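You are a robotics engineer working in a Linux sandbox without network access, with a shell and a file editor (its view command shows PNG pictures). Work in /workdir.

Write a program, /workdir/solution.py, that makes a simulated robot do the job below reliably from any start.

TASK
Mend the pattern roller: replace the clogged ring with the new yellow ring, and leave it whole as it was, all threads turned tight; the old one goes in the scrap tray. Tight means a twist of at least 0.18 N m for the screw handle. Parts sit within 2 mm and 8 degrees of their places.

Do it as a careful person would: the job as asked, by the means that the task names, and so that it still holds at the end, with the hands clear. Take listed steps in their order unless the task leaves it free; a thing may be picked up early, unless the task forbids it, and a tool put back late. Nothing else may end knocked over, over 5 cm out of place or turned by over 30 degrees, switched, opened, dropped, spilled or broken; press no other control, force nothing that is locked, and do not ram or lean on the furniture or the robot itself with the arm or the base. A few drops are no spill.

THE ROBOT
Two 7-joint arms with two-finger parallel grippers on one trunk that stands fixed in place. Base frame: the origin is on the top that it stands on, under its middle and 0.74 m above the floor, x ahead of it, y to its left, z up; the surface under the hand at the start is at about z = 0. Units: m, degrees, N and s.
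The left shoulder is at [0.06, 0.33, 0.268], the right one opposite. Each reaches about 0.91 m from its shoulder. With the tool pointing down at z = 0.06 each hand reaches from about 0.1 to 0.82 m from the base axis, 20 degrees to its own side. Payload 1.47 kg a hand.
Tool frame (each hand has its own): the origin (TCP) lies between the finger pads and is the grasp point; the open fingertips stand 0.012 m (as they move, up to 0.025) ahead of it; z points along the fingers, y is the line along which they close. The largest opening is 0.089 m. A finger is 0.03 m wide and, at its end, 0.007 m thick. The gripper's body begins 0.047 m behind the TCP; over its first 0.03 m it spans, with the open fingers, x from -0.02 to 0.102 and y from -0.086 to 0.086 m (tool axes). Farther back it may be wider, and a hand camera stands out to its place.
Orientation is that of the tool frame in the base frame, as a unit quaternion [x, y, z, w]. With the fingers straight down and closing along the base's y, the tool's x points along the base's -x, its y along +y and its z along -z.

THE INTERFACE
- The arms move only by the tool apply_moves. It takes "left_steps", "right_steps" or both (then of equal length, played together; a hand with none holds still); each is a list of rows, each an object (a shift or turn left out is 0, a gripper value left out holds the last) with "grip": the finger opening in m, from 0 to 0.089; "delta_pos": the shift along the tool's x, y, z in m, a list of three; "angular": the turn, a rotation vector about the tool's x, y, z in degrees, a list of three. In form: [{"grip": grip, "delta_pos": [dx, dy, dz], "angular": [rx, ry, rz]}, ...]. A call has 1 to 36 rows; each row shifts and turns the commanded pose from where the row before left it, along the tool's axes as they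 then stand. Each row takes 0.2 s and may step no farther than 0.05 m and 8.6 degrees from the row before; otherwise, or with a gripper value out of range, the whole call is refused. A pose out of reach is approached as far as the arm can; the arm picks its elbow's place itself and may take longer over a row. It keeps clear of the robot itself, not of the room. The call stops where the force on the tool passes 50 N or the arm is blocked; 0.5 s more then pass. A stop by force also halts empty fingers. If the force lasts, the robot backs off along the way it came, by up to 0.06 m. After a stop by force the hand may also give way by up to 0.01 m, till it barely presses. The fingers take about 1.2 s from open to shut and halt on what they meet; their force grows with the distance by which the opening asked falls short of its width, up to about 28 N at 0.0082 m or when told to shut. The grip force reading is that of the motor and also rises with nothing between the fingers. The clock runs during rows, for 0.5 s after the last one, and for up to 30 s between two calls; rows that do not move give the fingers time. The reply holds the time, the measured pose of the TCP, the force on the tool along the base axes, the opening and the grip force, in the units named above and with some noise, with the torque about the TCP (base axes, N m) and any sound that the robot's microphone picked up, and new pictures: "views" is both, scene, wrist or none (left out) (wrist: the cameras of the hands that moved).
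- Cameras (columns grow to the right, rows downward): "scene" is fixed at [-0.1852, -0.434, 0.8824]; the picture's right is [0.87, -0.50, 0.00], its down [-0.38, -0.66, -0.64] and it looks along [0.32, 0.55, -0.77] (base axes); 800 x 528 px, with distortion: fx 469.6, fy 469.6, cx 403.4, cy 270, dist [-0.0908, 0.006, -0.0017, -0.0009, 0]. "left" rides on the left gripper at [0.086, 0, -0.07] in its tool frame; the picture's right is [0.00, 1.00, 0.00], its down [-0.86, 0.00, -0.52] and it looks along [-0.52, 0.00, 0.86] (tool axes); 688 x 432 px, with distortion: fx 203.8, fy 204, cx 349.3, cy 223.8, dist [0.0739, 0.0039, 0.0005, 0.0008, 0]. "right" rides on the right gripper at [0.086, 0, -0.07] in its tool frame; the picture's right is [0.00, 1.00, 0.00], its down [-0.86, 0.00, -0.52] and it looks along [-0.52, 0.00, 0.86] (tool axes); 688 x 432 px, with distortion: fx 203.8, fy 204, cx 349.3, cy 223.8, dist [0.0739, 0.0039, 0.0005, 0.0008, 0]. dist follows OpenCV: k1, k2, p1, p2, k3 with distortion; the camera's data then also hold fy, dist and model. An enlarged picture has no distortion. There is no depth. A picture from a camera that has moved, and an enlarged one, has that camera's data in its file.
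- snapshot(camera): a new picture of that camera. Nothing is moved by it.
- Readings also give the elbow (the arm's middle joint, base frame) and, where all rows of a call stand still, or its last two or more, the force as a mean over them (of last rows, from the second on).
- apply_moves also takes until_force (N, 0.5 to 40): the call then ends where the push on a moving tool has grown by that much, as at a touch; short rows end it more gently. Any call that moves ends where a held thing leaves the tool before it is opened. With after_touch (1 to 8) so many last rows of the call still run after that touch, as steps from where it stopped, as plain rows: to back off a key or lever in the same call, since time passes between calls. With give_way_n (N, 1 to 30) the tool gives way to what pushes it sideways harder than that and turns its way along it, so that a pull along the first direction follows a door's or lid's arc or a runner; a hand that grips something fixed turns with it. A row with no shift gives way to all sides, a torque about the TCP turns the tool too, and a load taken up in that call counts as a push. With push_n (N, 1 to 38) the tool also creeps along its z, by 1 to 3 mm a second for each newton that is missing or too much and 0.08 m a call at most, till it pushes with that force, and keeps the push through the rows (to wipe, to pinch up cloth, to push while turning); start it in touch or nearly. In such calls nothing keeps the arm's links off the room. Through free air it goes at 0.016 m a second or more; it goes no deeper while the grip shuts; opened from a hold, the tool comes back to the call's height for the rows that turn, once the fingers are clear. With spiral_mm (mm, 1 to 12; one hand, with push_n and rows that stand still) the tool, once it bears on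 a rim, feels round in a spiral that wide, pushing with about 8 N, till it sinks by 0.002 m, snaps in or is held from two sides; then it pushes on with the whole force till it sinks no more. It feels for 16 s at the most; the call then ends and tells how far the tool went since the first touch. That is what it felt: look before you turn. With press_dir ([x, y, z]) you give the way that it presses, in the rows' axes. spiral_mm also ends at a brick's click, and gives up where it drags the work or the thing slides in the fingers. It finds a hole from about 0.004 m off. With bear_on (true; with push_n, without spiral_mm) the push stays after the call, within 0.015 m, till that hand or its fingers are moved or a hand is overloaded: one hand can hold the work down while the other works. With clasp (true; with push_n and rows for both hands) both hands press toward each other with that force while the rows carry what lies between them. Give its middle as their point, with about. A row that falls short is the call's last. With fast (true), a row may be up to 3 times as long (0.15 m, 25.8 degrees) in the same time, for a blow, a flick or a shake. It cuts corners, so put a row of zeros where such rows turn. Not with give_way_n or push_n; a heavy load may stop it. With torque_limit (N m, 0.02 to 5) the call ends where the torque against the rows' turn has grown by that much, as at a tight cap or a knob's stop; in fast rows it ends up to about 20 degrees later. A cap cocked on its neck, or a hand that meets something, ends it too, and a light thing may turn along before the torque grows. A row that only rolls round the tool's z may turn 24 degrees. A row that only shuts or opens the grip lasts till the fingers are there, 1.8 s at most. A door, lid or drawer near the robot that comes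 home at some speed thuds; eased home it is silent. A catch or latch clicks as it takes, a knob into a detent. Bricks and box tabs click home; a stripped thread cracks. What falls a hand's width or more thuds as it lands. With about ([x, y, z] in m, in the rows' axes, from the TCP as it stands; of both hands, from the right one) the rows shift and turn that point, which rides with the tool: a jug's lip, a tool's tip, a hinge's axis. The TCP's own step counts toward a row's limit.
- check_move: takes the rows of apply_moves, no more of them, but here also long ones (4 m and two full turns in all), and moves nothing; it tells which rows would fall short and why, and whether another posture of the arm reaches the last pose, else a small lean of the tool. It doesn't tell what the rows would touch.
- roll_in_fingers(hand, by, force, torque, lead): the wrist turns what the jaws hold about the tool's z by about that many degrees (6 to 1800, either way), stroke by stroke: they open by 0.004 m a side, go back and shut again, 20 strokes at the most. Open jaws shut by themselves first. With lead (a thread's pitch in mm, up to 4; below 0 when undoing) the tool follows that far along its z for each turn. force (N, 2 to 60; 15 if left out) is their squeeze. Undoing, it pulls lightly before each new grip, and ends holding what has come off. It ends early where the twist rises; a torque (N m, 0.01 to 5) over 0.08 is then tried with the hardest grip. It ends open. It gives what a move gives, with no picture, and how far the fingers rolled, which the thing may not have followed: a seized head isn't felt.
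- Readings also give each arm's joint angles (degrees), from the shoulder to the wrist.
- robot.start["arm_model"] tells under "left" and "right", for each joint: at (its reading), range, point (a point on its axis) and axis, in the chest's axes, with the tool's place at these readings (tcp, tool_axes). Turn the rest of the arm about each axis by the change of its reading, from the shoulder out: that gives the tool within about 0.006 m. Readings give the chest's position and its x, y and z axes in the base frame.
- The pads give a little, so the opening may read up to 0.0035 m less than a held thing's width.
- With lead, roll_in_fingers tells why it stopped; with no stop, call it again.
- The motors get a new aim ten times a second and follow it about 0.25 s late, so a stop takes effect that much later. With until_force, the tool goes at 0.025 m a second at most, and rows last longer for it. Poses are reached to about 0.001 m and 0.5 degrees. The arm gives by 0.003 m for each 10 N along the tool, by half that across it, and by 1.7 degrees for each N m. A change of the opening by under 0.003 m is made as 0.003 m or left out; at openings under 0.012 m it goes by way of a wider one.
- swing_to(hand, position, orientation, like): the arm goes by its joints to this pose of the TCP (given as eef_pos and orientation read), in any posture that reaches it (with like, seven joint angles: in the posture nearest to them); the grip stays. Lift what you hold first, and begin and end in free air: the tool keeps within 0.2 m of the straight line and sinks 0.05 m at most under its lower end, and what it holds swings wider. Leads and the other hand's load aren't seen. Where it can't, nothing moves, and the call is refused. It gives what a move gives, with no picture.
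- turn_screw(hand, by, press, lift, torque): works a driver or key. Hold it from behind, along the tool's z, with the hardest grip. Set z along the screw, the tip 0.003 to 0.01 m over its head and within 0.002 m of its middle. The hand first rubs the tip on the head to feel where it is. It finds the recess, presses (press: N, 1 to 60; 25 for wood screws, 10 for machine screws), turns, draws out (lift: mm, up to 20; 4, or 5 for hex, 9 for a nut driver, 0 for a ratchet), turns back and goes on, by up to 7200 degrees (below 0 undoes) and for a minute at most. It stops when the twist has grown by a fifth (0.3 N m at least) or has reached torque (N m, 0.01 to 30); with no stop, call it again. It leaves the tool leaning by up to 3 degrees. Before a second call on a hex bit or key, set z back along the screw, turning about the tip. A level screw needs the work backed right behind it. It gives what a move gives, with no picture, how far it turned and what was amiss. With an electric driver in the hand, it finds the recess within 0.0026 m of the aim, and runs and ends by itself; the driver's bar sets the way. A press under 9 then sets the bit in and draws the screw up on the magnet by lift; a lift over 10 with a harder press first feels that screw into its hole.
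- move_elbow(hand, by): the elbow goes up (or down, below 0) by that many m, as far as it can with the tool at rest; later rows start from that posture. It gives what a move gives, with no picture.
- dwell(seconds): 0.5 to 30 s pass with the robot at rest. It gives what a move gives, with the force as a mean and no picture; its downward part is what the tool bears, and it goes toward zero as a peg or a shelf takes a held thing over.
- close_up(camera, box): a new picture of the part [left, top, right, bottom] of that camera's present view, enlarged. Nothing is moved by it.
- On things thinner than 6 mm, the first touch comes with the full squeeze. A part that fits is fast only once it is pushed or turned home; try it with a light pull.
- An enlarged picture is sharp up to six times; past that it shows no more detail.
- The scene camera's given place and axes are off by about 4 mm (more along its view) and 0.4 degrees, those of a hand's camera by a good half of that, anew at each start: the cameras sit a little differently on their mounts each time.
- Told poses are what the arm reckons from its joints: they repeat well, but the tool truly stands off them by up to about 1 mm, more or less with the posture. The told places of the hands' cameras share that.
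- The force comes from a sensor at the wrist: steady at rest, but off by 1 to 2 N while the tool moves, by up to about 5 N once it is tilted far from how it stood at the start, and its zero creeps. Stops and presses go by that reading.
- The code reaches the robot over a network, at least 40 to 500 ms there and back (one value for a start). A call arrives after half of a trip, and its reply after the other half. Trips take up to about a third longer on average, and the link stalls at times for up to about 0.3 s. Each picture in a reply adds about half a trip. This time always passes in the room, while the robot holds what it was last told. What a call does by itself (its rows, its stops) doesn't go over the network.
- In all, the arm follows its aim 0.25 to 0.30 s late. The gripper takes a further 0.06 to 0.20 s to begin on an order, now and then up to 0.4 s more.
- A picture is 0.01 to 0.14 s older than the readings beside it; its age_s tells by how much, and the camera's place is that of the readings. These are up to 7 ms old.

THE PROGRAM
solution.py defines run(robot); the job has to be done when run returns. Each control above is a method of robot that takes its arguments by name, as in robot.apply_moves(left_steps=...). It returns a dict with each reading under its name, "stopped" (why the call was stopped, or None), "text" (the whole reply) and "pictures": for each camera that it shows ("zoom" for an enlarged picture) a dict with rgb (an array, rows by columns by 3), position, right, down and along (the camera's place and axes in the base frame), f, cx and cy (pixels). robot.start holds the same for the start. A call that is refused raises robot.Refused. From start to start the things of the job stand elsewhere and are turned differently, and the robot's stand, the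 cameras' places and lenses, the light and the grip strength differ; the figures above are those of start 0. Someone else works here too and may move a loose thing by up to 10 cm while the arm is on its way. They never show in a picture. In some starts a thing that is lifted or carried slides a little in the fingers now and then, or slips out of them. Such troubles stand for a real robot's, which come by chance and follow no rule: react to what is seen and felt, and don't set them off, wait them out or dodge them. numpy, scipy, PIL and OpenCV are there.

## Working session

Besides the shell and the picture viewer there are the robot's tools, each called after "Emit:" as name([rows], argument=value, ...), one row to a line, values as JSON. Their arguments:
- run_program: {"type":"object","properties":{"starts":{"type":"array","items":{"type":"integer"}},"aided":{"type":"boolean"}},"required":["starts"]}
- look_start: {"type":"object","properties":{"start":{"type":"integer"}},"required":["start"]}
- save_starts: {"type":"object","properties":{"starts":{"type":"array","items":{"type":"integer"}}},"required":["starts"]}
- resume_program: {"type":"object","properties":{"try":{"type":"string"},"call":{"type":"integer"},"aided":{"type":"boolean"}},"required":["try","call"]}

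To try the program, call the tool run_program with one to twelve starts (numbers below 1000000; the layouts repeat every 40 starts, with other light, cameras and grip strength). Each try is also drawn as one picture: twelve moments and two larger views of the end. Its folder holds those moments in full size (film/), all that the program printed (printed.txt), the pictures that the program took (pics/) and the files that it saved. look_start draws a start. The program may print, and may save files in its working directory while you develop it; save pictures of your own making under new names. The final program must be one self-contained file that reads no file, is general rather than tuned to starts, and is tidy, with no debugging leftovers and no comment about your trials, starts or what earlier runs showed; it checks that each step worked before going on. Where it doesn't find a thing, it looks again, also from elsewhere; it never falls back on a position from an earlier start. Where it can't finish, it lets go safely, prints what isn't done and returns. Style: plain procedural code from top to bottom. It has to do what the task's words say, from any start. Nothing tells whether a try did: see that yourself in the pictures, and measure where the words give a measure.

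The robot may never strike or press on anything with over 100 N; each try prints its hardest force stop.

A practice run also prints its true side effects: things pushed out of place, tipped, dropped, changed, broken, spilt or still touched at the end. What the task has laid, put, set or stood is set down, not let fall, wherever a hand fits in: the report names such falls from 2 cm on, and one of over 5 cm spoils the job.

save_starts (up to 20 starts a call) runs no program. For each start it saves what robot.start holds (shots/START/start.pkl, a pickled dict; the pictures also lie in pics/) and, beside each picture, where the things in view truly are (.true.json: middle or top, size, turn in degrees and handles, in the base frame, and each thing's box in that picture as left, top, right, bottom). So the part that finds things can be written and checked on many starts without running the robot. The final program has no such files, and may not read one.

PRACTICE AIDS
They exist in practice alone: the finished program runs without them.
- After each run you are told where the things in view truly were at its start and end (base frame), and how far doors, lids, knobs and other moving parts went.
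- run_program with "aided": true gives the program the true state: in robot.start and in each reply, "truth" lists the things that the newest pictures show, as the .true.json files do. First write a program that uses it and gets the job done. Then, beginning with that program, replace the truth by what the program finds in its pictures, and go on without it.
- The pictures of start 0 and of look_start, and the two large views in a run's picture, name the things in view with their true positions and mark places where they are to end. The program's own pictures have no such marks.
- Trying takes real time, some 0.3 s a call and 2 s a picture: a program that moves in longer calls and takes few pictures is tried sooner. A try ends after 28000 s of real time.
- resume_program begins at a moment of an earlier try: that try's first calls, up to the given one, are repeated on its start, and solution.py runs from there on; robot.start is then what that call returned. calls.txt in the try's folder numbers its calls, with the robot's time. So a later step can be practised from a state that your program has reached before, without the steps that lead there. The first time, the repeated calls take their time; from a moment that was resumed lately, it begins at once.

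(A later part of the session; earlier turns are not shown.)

Emit:
run_program(starts=[64,65,66,67,68,69,70,71,72,73,74,75])

```text
start 64: the program ran to its end; ended at 927 s after 534 calls; force stops 0; side effects: none; picture: runs/045_start64/film.png
truly, at the start (base frame, m): green ring middle [0.13, 0.14, 0.071], turned -90.0 degrees; yellow ring middle [0.112, -0.041, 0.009], turned 164.0 degrees; blue ring middle [0.13, 0.14, 0.125], turned -90.0 degrees; red ring middle [0.13, 0.14, 0.152], turned -90.0 degrees; screw handle middle [0.13, 0.14, 0.188], turned -90.0 degrees; clogged ring middle [0.13, 0.14, 0.098], turned -90.0 degrees; scrap top [0.08, -0.16, 0.004], turned -90.0 degrees; pattern roller leaflet middle [0.414, 0.075, 0.133], turned -87.0 degrees; triangular tile middle [0.152, 0.631, 0.006], turned -70.0 degrees; arched tile middle [0.15, 0.7, 0.006], turned -110.0 degrees
truly, at the end (base frame, m): green ring middle [0.13, 0.14, 0.071], turned -93.0 degrees; yellow ring middle [0.13, 0.14, 0.098], turned 134.0 degrees; blue ring middle [0.13, 0.14, 0.125], turned -93.0 degrees; red ring middle [0.13, 0.14, 0.152], turned -75.0 degrees; screw handle middle [0.13, 0.14, 0.188], turned 9.0 degrees; clogged ring middle [0.077, -0.161, 0.013], turned -30.0 degrees; scrap top [0.08, -0.16, 0.004], turned -90.0 degrees; pattern roller leaflet middle [0.414, 0.075, 0.133], turned -87.0 degrees; oblong tile middle [0.15, 0.77, 0.006], turned -55.0 degrees; arched tile middle [0.15, 0.7, 0.006], turned -110.0 degrees; jumbo hangtag middle [0.125, 0.92, 0.017], turned -90.0 degrees; triangular tile middle [0.152, 0.631, 0.006], turned -70.0 degrees; oval tile middle [0.07, 0.63, 0.006], turned -120.0 degrees; scrap tray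 middle [0.08, -0.16, 0.011], turned -90.0 degrees; hangtag leaflet middle [0.439, 0.92, 0.133], turned -90.0 degrees
Looking again: the fingers did not get round the red ring
The handle took 6.2 turns and a twist of 0.34 N m.
The roller is mended: the yellow ring is in, the handle is tight, the clogged ring is in the tray.

start 65: the program ran to its end; ended at 845 s after 486 calls; force stops 0; side effects: none; picture: runs/045_start65/film.png
truly, at the start (base frame, m): green ring middle [0.18, 0.04, 0.071], turned -90.0 degrees; yellow ring middle [0.274, -0.081, 0.009], turned 13.0 degrees; blue ring middle [0.18, 0.04, 0.125], turned -90.0 degrees; red ring middle [0.18, 0.04, 0.152], turned -90.0 degrees; screw handle middle [0.18, 0.04, 0.188], turned -90.0 degrees; clogged ring middle [0.18, 0.04, 0.098], turned -90.0 degrees; scrap top [0.222, -0.193, 0.004], turned 17.0 degrees; pattern roller leaflet middle [0.49, 0.086, 0.133], turned -87.0 degrees; scrap tray middle [0.222, -0.193, 0.011], turned 17.0 degrees
truly, at the end (base frame, m): green ring middle [0.18, 0.04, 0.071], turned -93.0 degrees; yellow ring middle [0.18, 0.04, 0.098], turned 10.0 degrees; blue ring middle [0.18, 0.04, 0.125], turned -93.0 degrees; red ring middle [0.179, 0.04, 0.152], turned -93.0 degrees; screw handle middle [0.18, 0.04, 0.188], turned 8.0 degrees; clogged ring middle [0.218, -0.191, 0.013], turned -62.0 degrees; scrap top [0.223, -0.193, 0.004], turned 17.0 degrees; jumbo hangtag middle [0.175, 0.82, 0.017], turned -90.0 degrees; pattern roller leaflet middle [0.49, 0.086, 0.133], turned -87.0 degrees; round tile middle [0.12, 0.67, 0.006], turned -90.0 degrees; oblong tile middle [0.2, 0.67, 0.006], turned -55.0 degrees; square tile middle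 [0.12, 0.6, 0.006], turned -65.0 degrees; arched tile middle [0.2, 0.6, 0.006], turned -110.0 degrees
The handle took 6.2 turns and a twist of 0.32 N m.
The roller is mended: the yellow ring is in, the handle is tight, the clogged ring is in the tray.

start 66: the program ran to its end; ended at 810 s after 484 calls; force stops 0; side effects: none; picture: runs/045_start66/film.png
truly, at the start (base frame, m): green ring middle [0.13, 0.14, 0.071], turned -90.0 degrees; yellow ring middle [0.22, -0.025, 0.009], turned 121.0 degrees; blue ring middle [0.13, 0.14, 0.125], turned -90.0 degrees; red ring middle [0.13, 0.14, 0.152], turned -90.0 degrees; screw handle middle [0.13, 0.14, 0.188], turned -90.0 degrees; clogged ring middle [0.13, 0.14, 0.098], turned -90.0 degrees; scrap top [0.08, -0.16, 0.004], turned -90.0 degrees; pattern roller leaflet middle [0.452, 0.138, 0.133], turned -86.0 degrees; roller spindle middle [0.13, 0.14, 0.091], turned -90.0 degrees; triangular tile middle [0.152, 0.631, 0.006], turned -70.0 degrees
truly, at the end (base frame, m): green ring middle [0.13, 0.14, 0.071], turned -93.0 degrees; yellow ring middle [0.13, 0.14, 0.098], turned 93.0 degrees; blue ring middle [0.13, 0.14, 0.125], turned -92.0 degrees; red ring middle [0.13, 0.14, 0.152], turned -93.0 degrees; screw handle middle [0.13, 0.14, 0.188], turned 11.0 degrees; clogged ring middle [0.08, -0.157, 0.013], turned -32.0 degrees; scrap top [0.08, -0.16, 0.004], turned -90.0 degrees; roller spindle middle [0.13, 0.14, 0.091], turned -93.0 degrees; pattern roller leaflet middle [0.452, 0.138, 0.133], turned -86.0 degrees; oblong tile middle [0.15, 0.77, 0.006], turned -55.0 degrees; round tile middle [0.07, 0.77, 0.006], turned -90.0 degrees; arched tile middle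 [0.15, 0.7, 0.006], turned -110.0 degrees; jumbo hangtag middle [0.125, 0.92, 0.017], turned -90.0 degrees; square tile middle [0.07, 0.7, 0.006], turned -65.0 degrees; triangular tile middle [0.152, 0.631, 0.006], turned -70.0 degrees; oval tile middle [0.07, 0.63, 0.006], turned -120.0 degrees
The handle took 6.1 turns and a twist of 0.32 N m.
The roller is mended: the yellow ring is in, the handle is tight, the clogged ring is in the tray.

start 67: the program ran to its end; ended at 768 s after 476 calls; force stops 0; side effects: none; picture: runs/045_start67/film.png
truly, at the start (base frame, m): green ring middle [0.18, 0.09, 0.071], turned -90.0 degrees; spacer middle [0.18, 0.09, 0.084], turned -90.0 degrees; yellow ring middle [0.252, -0.029, 0.009], turned 5.0 degrees; spacer middle [0.18, 0.09, 0.111], turned -90.0 degrees; blue ring middle [0.18, 0.09, 0.125], turned -90.0 degrees; spacer middle [0.18, 0.09, 0.138], turned -90.0 degrees; red ring middle [0.18, 0.09, 0.152], turned -90.0 degrees; screw handle middle [0.18, 0.09, 0.188], turned -90.0 degrees; clogged ring middle [0.18, 0.09, 0.098], turned -90.0 degrees; scrap top [0.226, -0.163, 0.004], turned -88.0 degrees; pattern roller leaflet middle [0.448, 0.009, 0.133], turned -103.0 degrees; scrap tray middle [0.226, -0.163, 0.011], turned -88.0 degrees; roller spindle middle [0.18, 0.09, 0.091], turned -90.0 degrees
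truly, at the end (base frame, m): green ring middle [0.18, 0.09, 0.071], turned -93.0 degrees; spacer middle [0.18, 0.09, 0.084], turned -93.0 degrees; yellow ring middle [0.18, 0.09, 0.098], turned 23.0 degrees; spacer middle [0.18, 0.09, 0.111], turned -93.0 degrees; blue ring middle [0.18, 0.09, 0.125], turned -92.0 degrees; spacer middle [0.18, 0.09, 0.138], turned -91.0 degrees; red ring middle [0.18, 0.089, 0.152], turned -88.0 degrees; screw handle middle [0.18, 0.09, 0.188], turned 38.0 degrees; clogged ring middle [0.224, -0.16, 0.013], turned -94.0 degrees; scrap top [0.226, -0.163, 0.004], turned -88.0 degrees; pattern roller leaflet middle [0.448, 0.009, 0.133], turned -103.0 degrees; jumbo hangtag middle [0.175, 0.87, 0.017], turned -90.0 degrees; round tile middle [0.12, 0.72, 0.006], turned -90.0 degrees; oblong tile middle [0.2, 0.72, 0.006], turned -55.0 degrees; square tile middle [0.12, 0.65, 0.006], turned -65.0 degrees; arched tile middle [0.2, 0.65, 0.006], turned -110.0 degrees
The handle took 6.1 turns and a twist of 0.32 N m.
The roller is mended: the yellow ring is in, the handle is tight, the clogged ring is in the tray.

start 68: the program ran to its end; ended at 839 s after 518 calls; force stops 0; side effects: none; picture: runs/045_start68/film.png
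truly, at the start (base frame, m): green ring middle [0.13, 0.14, 0.071], turned -90.0 degrees; yellow ring middle [0.184, -0.003, 0.009], turned -113.0 degrees; blue ring middle [0.13, 0.14, 0.125], turned -90.0 degrees; red ring middle [0.13, 0.14, 0.152], turned -90.0 degrees; screw handle middle [0.13, 0.14, 0.188], turned -90.0 degrees; clogged ring middle [0.13, 0.14, 0.098], turned -90.0 degrees; scrap top [0.08, -0.16, 0.004], turned -90.0 degrees; pattern roller leaflet middle [0.435, 0.015, 0.133], turned -85.0 degrees
truly, at the end (base frame, m): green ring middle [0.13, 0.14, 0.071], turned -93.0 degrees; yellow ring middle [0.13, 0.141, 0.098], turned -142.0 degrees; blue ring middle [0.13, 0.14, 0.125], turned -93.0 degrees; red ring middle [0.13, 0.139, 0.152], turned -145.0 degrees; screw handle middle [0.13, 0.14, 0.188], turned 22.0 degrees; clogged ring middle [0.076, -0.162, 0.013], turned -33.0 degrees; scrap top [0.08, -0.16, 0.004], turned -90.0 degrees; pattern roller leaflet middle [0.435, 0.015, 0.133], turned -85.0 degrees; jumbo hangtag middle [0.125, 0.92, 0.017], turned -90.0 degrees; square tile middle [0.07, 0.7, 0.006], turned -65.0 degrees; triangular tile middle [0.152, 0.631, 0.006], turned -70.0 degrees; oval tile middle [0.07, 0.63, 0.006], turned -120.0 degrees; scrap tray middle [0.08, -0.16, 0.011], turned -90.0 degrees; hangtag leaflet middle [0.439, 0.92, 0.133], turned -90.0 degrees
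Looking again: the red ring is no longer where it was
The handle took 6.1 turns and a twist of 0.52 N m.
The roller is mended: the yellow ring is in, the handle is tight, the clogged ring is in the tray.

start 69: the program ran to its end; ended at 902 s after 513 calls; force stops 0; side effects: none; picture: runs/045_start69/film.png
truly, at the start (base frame, m): green ring middle [0.13, 0.04, 0.071], turned -90.0 degrees; yellow ring middle [0.233, -0.01, 0.009], turned -53.0 degrees; blue ring middle [0.13, 0.04, 0.125], turned -90.0 degrees; red ring middle [0.13, 0.04, 0.152], turned -90.0 degrees; screw handle middle [0.13, 0.04, 0.188], turned -90.0 degrees; clogged ring middle [0.13, 0.04, 0.098], turned -90.0 degrees; scrap top [0.153, -0.172, 0.004], turned 46.0 degrees; pattern roller leaflet middle [0.405, 0.11, 0.133], turned -85.0 degrees; roller spindle middle [0.13, 0.04, 0.091], turned -90.0 degrees; scrap tray middle [0.153, -0.172, 0.011], turned 46.0 degrees
truly, at the end (base frame, m): green ring middle [0.13, 0.04, 0.071], turned -93.0 degrees; yellow ring middle [0.13, 0.041, 0.098], turned -53.0 degrees; blue ring middle [0.13, 0.04, 0.125], turned -93.0 degrees; red ring middle [0.13, 0.04, 0.152], turned -94.0 degrees; screw handle middle [0.13, 0.04, 0.188], turned 0.0 degrees; clogged ring middle [0.152, -0.166, 0.013], turned -32.0 degrees; scrap top [0.153, -0.172, 0.004], turned 46.0 degrees; roller spindle middle [0.13, 0.04, 0.091], turned -93.0 degrees; pattern roller leaflet middle [0.405, 0.11, 0.133], turned -85.0 degrees; jumbo hangtag middle [0.125, 0.82, 0.017], turned -90.0 degrees; oblong tile middle [0.15, 0.67, 0.006], turned -55.0 degrees; hangtag leaflet middle [0.439, 0.82, 0.133], turned -90.0 degrees;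 arched tile middle [0.15, 0.6, 0.006], turned -110.0 degrees; scrap tray middle [0.153, -0.172, 0.011], turned 46.0 degrees
The handle took 6.2 turns and a twist of 0.37 N m.
The roller is mended: the yellow ring is in, the handle is tight, the clogged ring is in the tray.

start 70: the program ran to its end; ended at 1042 s after 524 calls; force stops 0; side effects: none; picture: runs/045_start70/film.png
truly, at the start (base frame, m): green ring middle [0.18, 0.04, 0.071], turned -90.0 degrees; yellow ring middle [0.226, 0.138, 0.009], turned -154.0 degrees; blue ring middle [0.18, 0.04, 0.125], turned -90.0 degrees; red ring middle [0.18, 0.04, 0.152], turned -90.0 degrees; screw handle middle [0.18, 0.04, 0.188], turned -90.0 degrees; clogged ring middle [0.18, 0.04, 0.098], turned -90.0 degrees; scrap top [0.217, -0.123, 0.004], turned 39.0 degrees; pattern roller leaflet middle [0.446, -0.018, 0.133], turned -100.0 degrees; roller spindle middle [0.18, 0.04, 0.091], turned -90.0 degrees
truly, at the end (base frame, m): green ring middle [0.18, 0.04, 0.071], turned -93.0 degrees; yellow ring middle [0.18, 0.04, 0.098], turned 165.0 degrees; blue ring middle [0.18, 0.041, 0.125], turned -88.0 degrees; red ring middle [0.18, 0.04, 0.152], turned -92.0 degrees; screw handle middle [0.18, 0.04, 0.188], turned 7.0 degrees; clogged ring middle [0.212, -0.122, 0.013], turned -87.0 degrees; scrap top [0.217, -0.123, 0.004], turned 39.0 degrees; roller spindle middle [0.18, 0.04, 0.091], turned -93.0 degrees; jumbo hangtag middle [0.175, 0.82, 0.017], turned -90.0 degrees; pattern roller leaflet middle [0.446, -0.018, 0.133], turned -100.0 degrees; round tile middle [0.12, 0.67, 0.006], turned -90.0 degrees; scrap tray middle [0.217, -0.123, 0.011], turned 39.0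 degrees; oblong tile middle [0.2, 0.67, 0.006], turned -55.0 degrees; square tile middle [0.12, 0.6, 0.006], turned -65.0 degrees; arched tile middle [0.2, 0.6, 0.006], turned -110.0 degrees
Looking again: the arm did not get through (None)
The handle took 6.2 turns and a twist of 0.32 N m.
The roller is mended: the yellow ring is in, the handle is tight, the clogged ring is in the tray.

start 71: the program ran to its end; ended at 943 s after 530 calls; force stops 0; side effects: none; picture: runs/045_start71/film.png
truly, at the start (base frame, m): green ring middle [0.18, 0.09, 0.071], turned -90.0 degrees; yellow ring middle [0.23, -0.036, 0.009], turned 21.0 degrees; blue ring middle [0.18, 0.09, 0.125], turned -90.0 degrees; red ring middle [0.18, 0.09, 0.152], turned -90.0 degrees; screw handle middle [0.18, 0.09, 0.188], turned -90.0 degrees; clogged ring middle [0.18, 0.09, 0.098], turned -90.0 degrees; scrap top [0.24, -0.157, 0.004], turned 145.0 degrees; pattern roller leaflet middle [0.463, 0.192, 0.133], turned -104.0 degrees; roller spindle middle [0.18, 0.09, 0.091], turned -90.0 degrees; scrap tray middle [0.24, -0.157, 0.011], turned 145.0 degrees
truly, at the end (base frame, m): green ring middle [0.18, 0.09, 0.071], turned -92.0 degrees; yellow ring middle [0.181, 0.09, 0.098], turned 84.0 degrees; blue ring middle [0.181, 0.09, 0.125], turned -80.0 degrees; red ring middle [0.18, 0.091, 0.152], turned -95.0 degrees; screw handle middle [0.18, 0.09, 0.188], turned 27.0 degrees; clogged ring middle [0.238, -0.155, 0.013], turned -64.0 degrees; scrap top [0.24, -0.157, 0.004], turned 145.0 degrees; roller spindle middle [0.18, 0.09, 0.091], turned -92.0 degrees; jumbo hangtag middle [0.175, 0.87, 0.017], turned -90.0 degrees; pattern roller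 leaflet middle [0.463, 0.192, 0.133], turned -104.0 degrees; round tile middle [0.12, 0.72, 0.006], turned -90.0 degrees; oblong tile middle [0.2, 0.72, 0.006], turned -55.0 degrees; square tile middle [0.12, 0.65, 0.006], turned -65.0 degrees; arched tile middle [0.2, 0.65, 0.006], turned -110.0 degrees; scrap tray middle [0.24, -0.157, 0.011], turned 145.0 degrees; oval tile middle [0.12, 0.58, 0.006], turned -120.0 degrees
The handle took 6.1 turns and a twist of 0.35 N m.
The roller is mended: the yellow ring is in, the handle is tight, the clogged ring is in the tray.

start 72: the program ran to its end; ended at 1103 s after 542 calls; force stops 0; side effects: none; picture: runs/045_start72/film.png
truly, at the start (base frame, m): green ring middle [0.18, 0.09, 0.071], turned -90.0 degrees; yellow ring middle [0.221, -0.052, 0.009], turned -76.0 degrees; blue ring middle [0.18, 0.09, 0.125], turned -90.0 degrees; red ring middle [0.18, 0.09, 0.152], turned -90.0 degrees; screw handle middle [0.18, 0.09, 0.188], turned -90.0 degrees; clogged ring middle [0.18, 0.09, 0.098], turned -90.0 degrees; scrap top [0.205, -0.169, 0.004], turned -180.0 degrees; pattern roller leaflet middle [0.429, 0.214, 0.133], turned -99.0 degrees; roller spindle middle [0.18, 0.09, 0.091], turned -90.0 degrees; scrap tray middle [0.205, -0.169, 0.011], turned -180.0 degrees
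truly, at the end (base frame, m): green ring middle [0.18, 0.09, 0.071], turned -93.0 degrees; yellow ring middle [0.18, 0.09, 0.098], turned -105.0 degrees; blue ring middle [0.18, 0.091, 0.125], turned -94.0 degrees; red ring middle [0.18, 0.091, 0.152], turned -88.0 degrees; screw handle middle [0.18, 0.09, 0.188], turned 36.0 degrees; clogged ring middle [0.201, -0.162, 0.013], turned -48.0 degrees; scrap top [0.205, -0.169, 0.004], turned -180.0 degrees; roller spindle middle [0.18, 0.09, 0.091], turned -93.0 degrees; pattern roller leaflet middle [0.429, 0.214, 0.133], turned -99.0 degrees; jumbo hangtag middle [0.175, 0.87, 0.017], turned -90.0 degrees; round tile middle [0.12, 0.72, 0.006], turned -90.0 degrees; oblong tile middle [0.2, 0.72, 0.006], turned -55.0 degrees; square tile middle [0.12, 0.65, 0.006], turned -65.0 degrees; arched tile middle [0.2, 0.65, 0.006], turned -110.0 degrees; scrap tray middle [0.205, -0.169, 0.011], turned -180.0 degrees; oval tile middle [0.12, 0.58, 0.006], turned -120.0 degrees
Looking again: the fingers did not close on the lower spacer
Looking again: neither hand can get at the lower spacer
The handle took 6.1 turns and a twist of 0.33 N m.
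The roller is mended: the yellow ring is in, the handle is tight, the clogged ring is in the tray.

start 73: the program ran to its end; ended at 937 s after 489 calls; force stops 0; side effects: none; picture: runs/045_start73/film.png
truly, at the start (base frame, m): green ring middle [0.18, 0.14, 0.071], turned -90.0 degrees; yellow ring middle [0.029, 0.13, 0.009], turned -130.0 degrees; blue ring middle [0.18, 0.14, 0.125], turned -90.0 degrees; red ring middle [0.18, 0.14, 0.152], turned -90.0 degrees; screw handle middle [0.18, 0.14, 0.188], turned -90.0 degrees; clogged ring middle [0.18, 0.14, 0.098], turned -90.0 degrees; scrap top [0.13, -0.16, 0.004], turned -90.0 degrees; pattern roller leaflet middle [0.426, 0.025, 0.133], turned -95.0 degrees; roller spindle middle [0.18, 0.14, 0.091], turned -90.0 degrees
truly, at the end (base frame, m): green ring middle [0.18, 0.14, 0.071], turned -93.0 degrees; spacer middle [0.179, 0.14, 0.084], turned -93.0 degrees; yellow ring middle [0.18, 0.14, 0.098], turned -112.0 degrees; blue ring middle [0.18, 0.141, 0.125], turned -92.0 degrees; red ring middle [0.18, 0.141, 0.152], turned -94.0 degrees; screw handle middle [0.18, 0.14, 0.188], turned 9.0 degrees; clogged ring middle [0.127, -0.16, 0.013], turned -32.0 degrees; scrap top [0.13, -0.16, 0.004], turned -90.0 degrees; roller spindle middle [0.18, 0.14, 0.091], turned -93.0 degrees; pattern roller leaflet middle [0.426, 0.025, 0.133], turned -95.0 degrees; round tile middle [0.12, 0.77, 0.006], turned -90.0 degrees; oblong tile middle [0.2, 0.77, 0.006], turned -55.0 degrees; square tile middle [0.12, 0.7, 0.006], turned -65.0 degrees; arched tile middle [0.2, 0.7, 0.006], turned -110.0 degrees; jumbo hangtag middle [0.175, 0.92, 0.017], turned -90.0 degrees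; oval tile middle [0.12, 0.63, 0.006], turned -120.0 degrees
The handle took 6.2 turns and a twist of 0.32 N m.
The roller is mended: the yellow ring is in, the handle is tight, the clogged ring is in the tray.

start 74: the program ran to its end; ended at 1002 s after 498 calls; force stops 0; side effects: none; picture: runs/045_start74/film.png
truly, at the start (base frame, m): green ring middle [0.18, 0.09, 0.071], turned -90.0 degrees; yellow ring middle [0.171, -0.026, 0.009], turned 13.0 degrees; blue ring middle [0.18, 0.09, 0.125], turned -90.0 degrees; spacer middle [0.18, 0.09, 0.138], turned -90.0 degrees; red ring middle [0.18, 0.09, 0.152], turned -90.0 degrees; screw handle middle [0.18, 0.09, 0.188], turned -90.0 degrees; clogged ring middle [0.18, 0.09, 0.098], turned -90.0 degrees; scrap top [0.217, -0.167, 0.004], turned 133.0 degrees; pattern roller leaflet middle [0.441, 0.181, 0.133], turned -74.0 degrees; scrap tray middle [0.217, -0.167, 0.011], turned 133.0 degrees; roller spindle middle [0.18, 0.09, 0.091], turned -90.0 degrees
truly, at the end (base frame, m): green ring middle [0.18, 0.09, 0.071], turned -93.0 degrees; yellow ring middle [0.18, 0.09, 0.098], turned -17.0 degrees; blue ring middle [0.18, 0.09, 0.125], turned -93.0 degrees; spacer middle [0.18, 0.09, 0.138], turned -94.0 degrees; red ring middle [0.18, 0.09, 0.152], turned -95.0 degrees; screw handle middle [0.18, 0.09, 0.188], turned 4.0 degrees; clogged ring middle [0.215, -0.165, 0.013], turned -62.0 degrees; scrap top [0.217, -0.167, 0.004], turned 134.0 degrees; roller spindle middle [0.18, 0.09, 0.091], turned -93.0 degrees; pattern roller leaflet middle [0.441, 0.181, 0.133], turned -74.0 degrees; jumbo hangtag middle [0.175, 0.87, 0.017], turned -90.0 degrees; oblong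 tile middle [0.2, 0.72, 0.006], turned -55.0 degrees; arched tile middle [0.2, 0.65, 0.006], turned -110.0 degrees; scrap tray middle [0.217, -0.167, 0.011], turned 134.0 degrees; triangular tile middle [0.202, 0.581, 0.006], turned -70.0 degrees
The handle took 6.2 turns and a twist of 0.32 N m.
The roller is mended: the yellow ring is in, the handle is tight, the clogged ring is in the tray.

start 75: the program ran to its end; ended at 831 s after 505 calls; force stops 0; side effects: none; picture: runs/045_start75/film.png
truly, at the start (base frame, m): green ring middle [0.13, 0.14, 0.071], turned -90.0 degrees; yellow ring middle [0.099, 0.005, 0.009], turned 123.0 degrees; blue ring middle [0.13, 0.14, 0.125], turned -90.0 degrees; red ring middle [0.13, 0.14, 0.152], turned -90.0 degrees; screw handle middle [0.13, 0.14, 0.188], turned -90.0 degrees; clogged ring middle [0.13, 0.14, 0.098], turned -90.0 degrees; scrap top [0.08, -0.16, 0.004], turned -90.0 degrees; pattern roller leaflet middle [0.405, 0.101, 0.133], turned -96.0 degrees; roller spindle middle [0.13, 0.14, 0.091], turned -90.0 degrees
truly, at the end (base frame, m): green ring middle [0.13, 0.14, 0.071], turned -92.0 degrees; yellow ring middle [0.13, 0.141, 0.098], turned 79.0 degrees; blue ring middle [0.13, 0.141, 0.125], turned -89.0 degrees; red ring middle [0.13, 0.141, 0.152], turned -89.0 degrees; screw handle middle [0.13, 0.14, 0.188], turned 3.0 degrees; clogged ring middle [0.085, -0.16, 0.013], turned -16.0 degrees; scrap top [0.08, -0.16, 0.004], turned -90.0 degrees; roller spindle middle [0.13, 0.14, 0.091], turned -93.0 degrees; pattern roller leaflet middle [0.405, 0.101, 0.133], turned -96.0 degrees; oblong tile middle [0.15, 0.77, 0.006], turned -55.0 degrees; round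 tile middle [0.07, 0.77, 0.006], turned -90.0 degrees; arched tile middle [0.15, 0.7, 0.006], turned -110.0 degrees; jumbo hangtag middle [0.125, 0.92, 0.017], turned -90.0 degrees; square tile middle [0.07, 0.7, 0.006], turned -65.0 degrees; triangular tile middle [0.152, 0.631, 0.006], turned -70.0 degrees; oval tile middle [0.07, 0.63, 0.006], turned -120.0 degrees
The handle took 6.2 turns and a twist of 0.33 N m.
The roller is mended: the yellow ring is in, the handle is tight, the clogged ring is in the tray.
```

View /workdir/runs/045_start72/film.png

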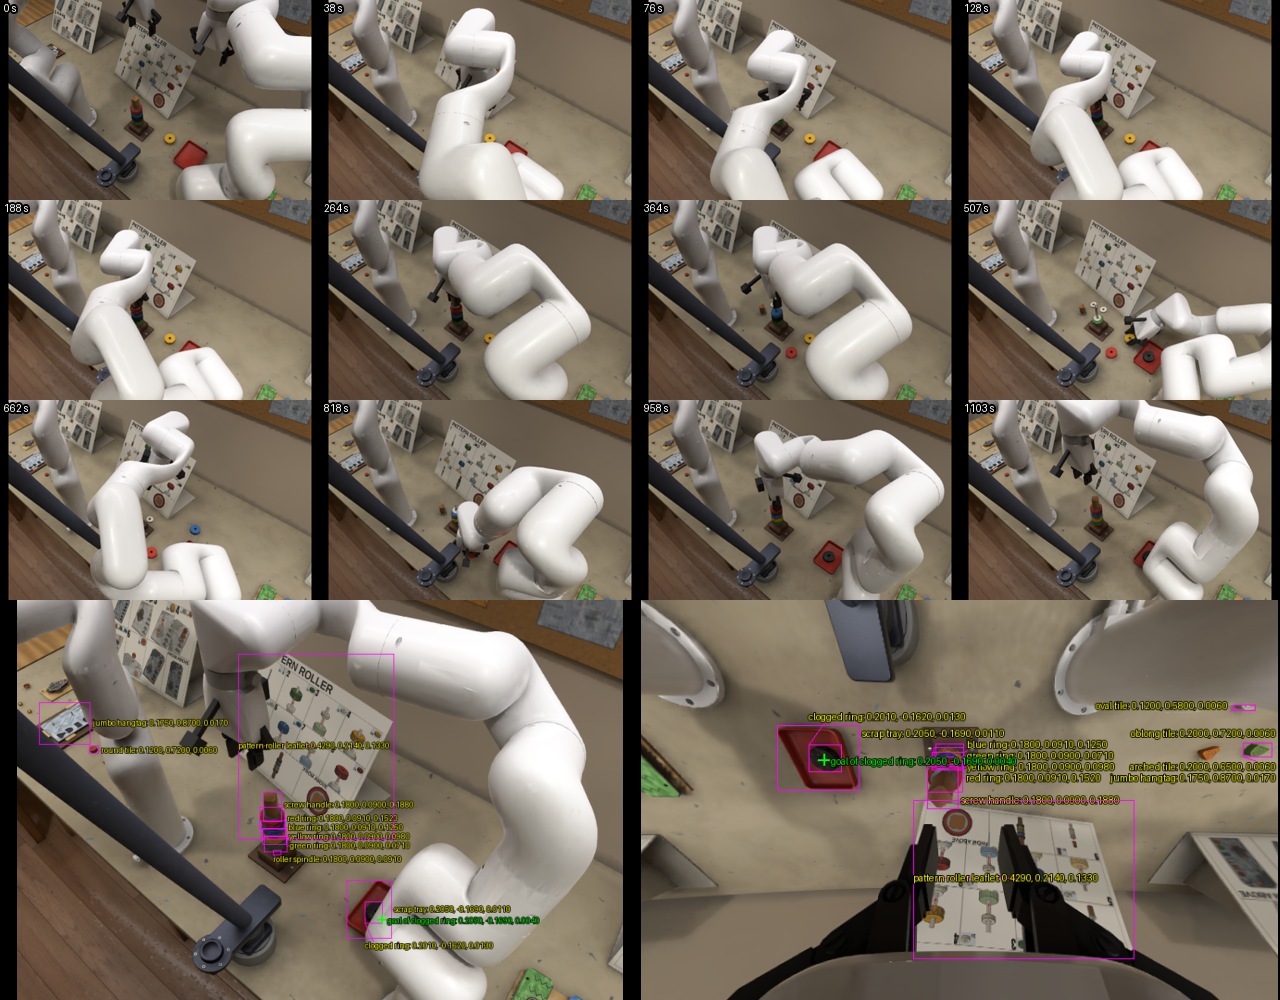

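```bash
cd /workdir; ls runs/045_start72/pics | grep png | tr '\n' ' '; echo; grep -v check_move runs/045_start68/calls.txt | tail -42 | awk '{printf "%s:%s:%s  ", $1,$2,$4}'
```

```text
000_left.png 000_right.png 000_scene.png 018_right.png 022_right.png 027_right.png 032_right.png 037_zoom.png 042_zoom.png 047_zoom.png 053_zoom.png 058_zoom.png 158_zoom.png 168_zoom.png 182_zoom.png 192_zoom.png 203_zoom.png 213_zoom.png 226_zoom.png 236_zoom.png 249_zoom.png 258_zoom.png 269_right.png 272_zoom.png 282_zoom.png 295_zoom.png 305_zoom.png 310_zoom.png 322_right.png 326_right.png 330_right.png 334_right.png 355_right.png 359_right.png 363_right.png 367_right.png 374_zoom.png 386_zoom.png 393_zoom.png 398_zoom.png 411_zoom.png 420_zoom.png 425_zoom.png 438_zoom.png 445_zoom.png 450_zoom.png 463_zoom.png 472_zoom.png 477_zoom.png 490_zoom.png 499_zoom.png 588_right.png 592_right.png 596_right.png 600_right.png 
472:789.8:apply_moves  473:791.1:apply_moves  474:792.1:apply_moves  475:793.3:apply_moves  476:794.4:apply_moves  477:795.6:apply_moves  478:796.6:apply_moves  479:797.9:apply_moves  480:798.9:apply_moves  481:800.1:apply_moves  482:801.2:apply_moves  483:802.4:apply_moves  484:803.4:apply_moves  485:804.7:apply_moves  486:805.7:apply_moves  487:806.9:apply_moves  488:808.0:apply_moves  489:809.4:apply_moves  490:810.4:apply_moves  491:811.6:apply_moves  492:812.7:apply_moves  493:813.9:apply_moves  494:814.9:apply_moves  495:816.2:apply_moves  496:817.2:apply_moves  497:818.4:apply_moves  498:819.5:apply_moves  499:820.7:apply_moves  500:822.3:apply_moves  501:823.8:apply_moves  504:827.6:apply_moves  505:828.6:apply_moves  506:828.7:snapshot  508:830.9:apply_moves  509:831.9:apply_moves  510:832.0:snapshot  512:834.2:apply_moves  513:835.2:apply_moves  514:835.3:snapshot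  516:837.5:apply_moves  517:838.5:apply_moves  518:838.6:snapshot  
```

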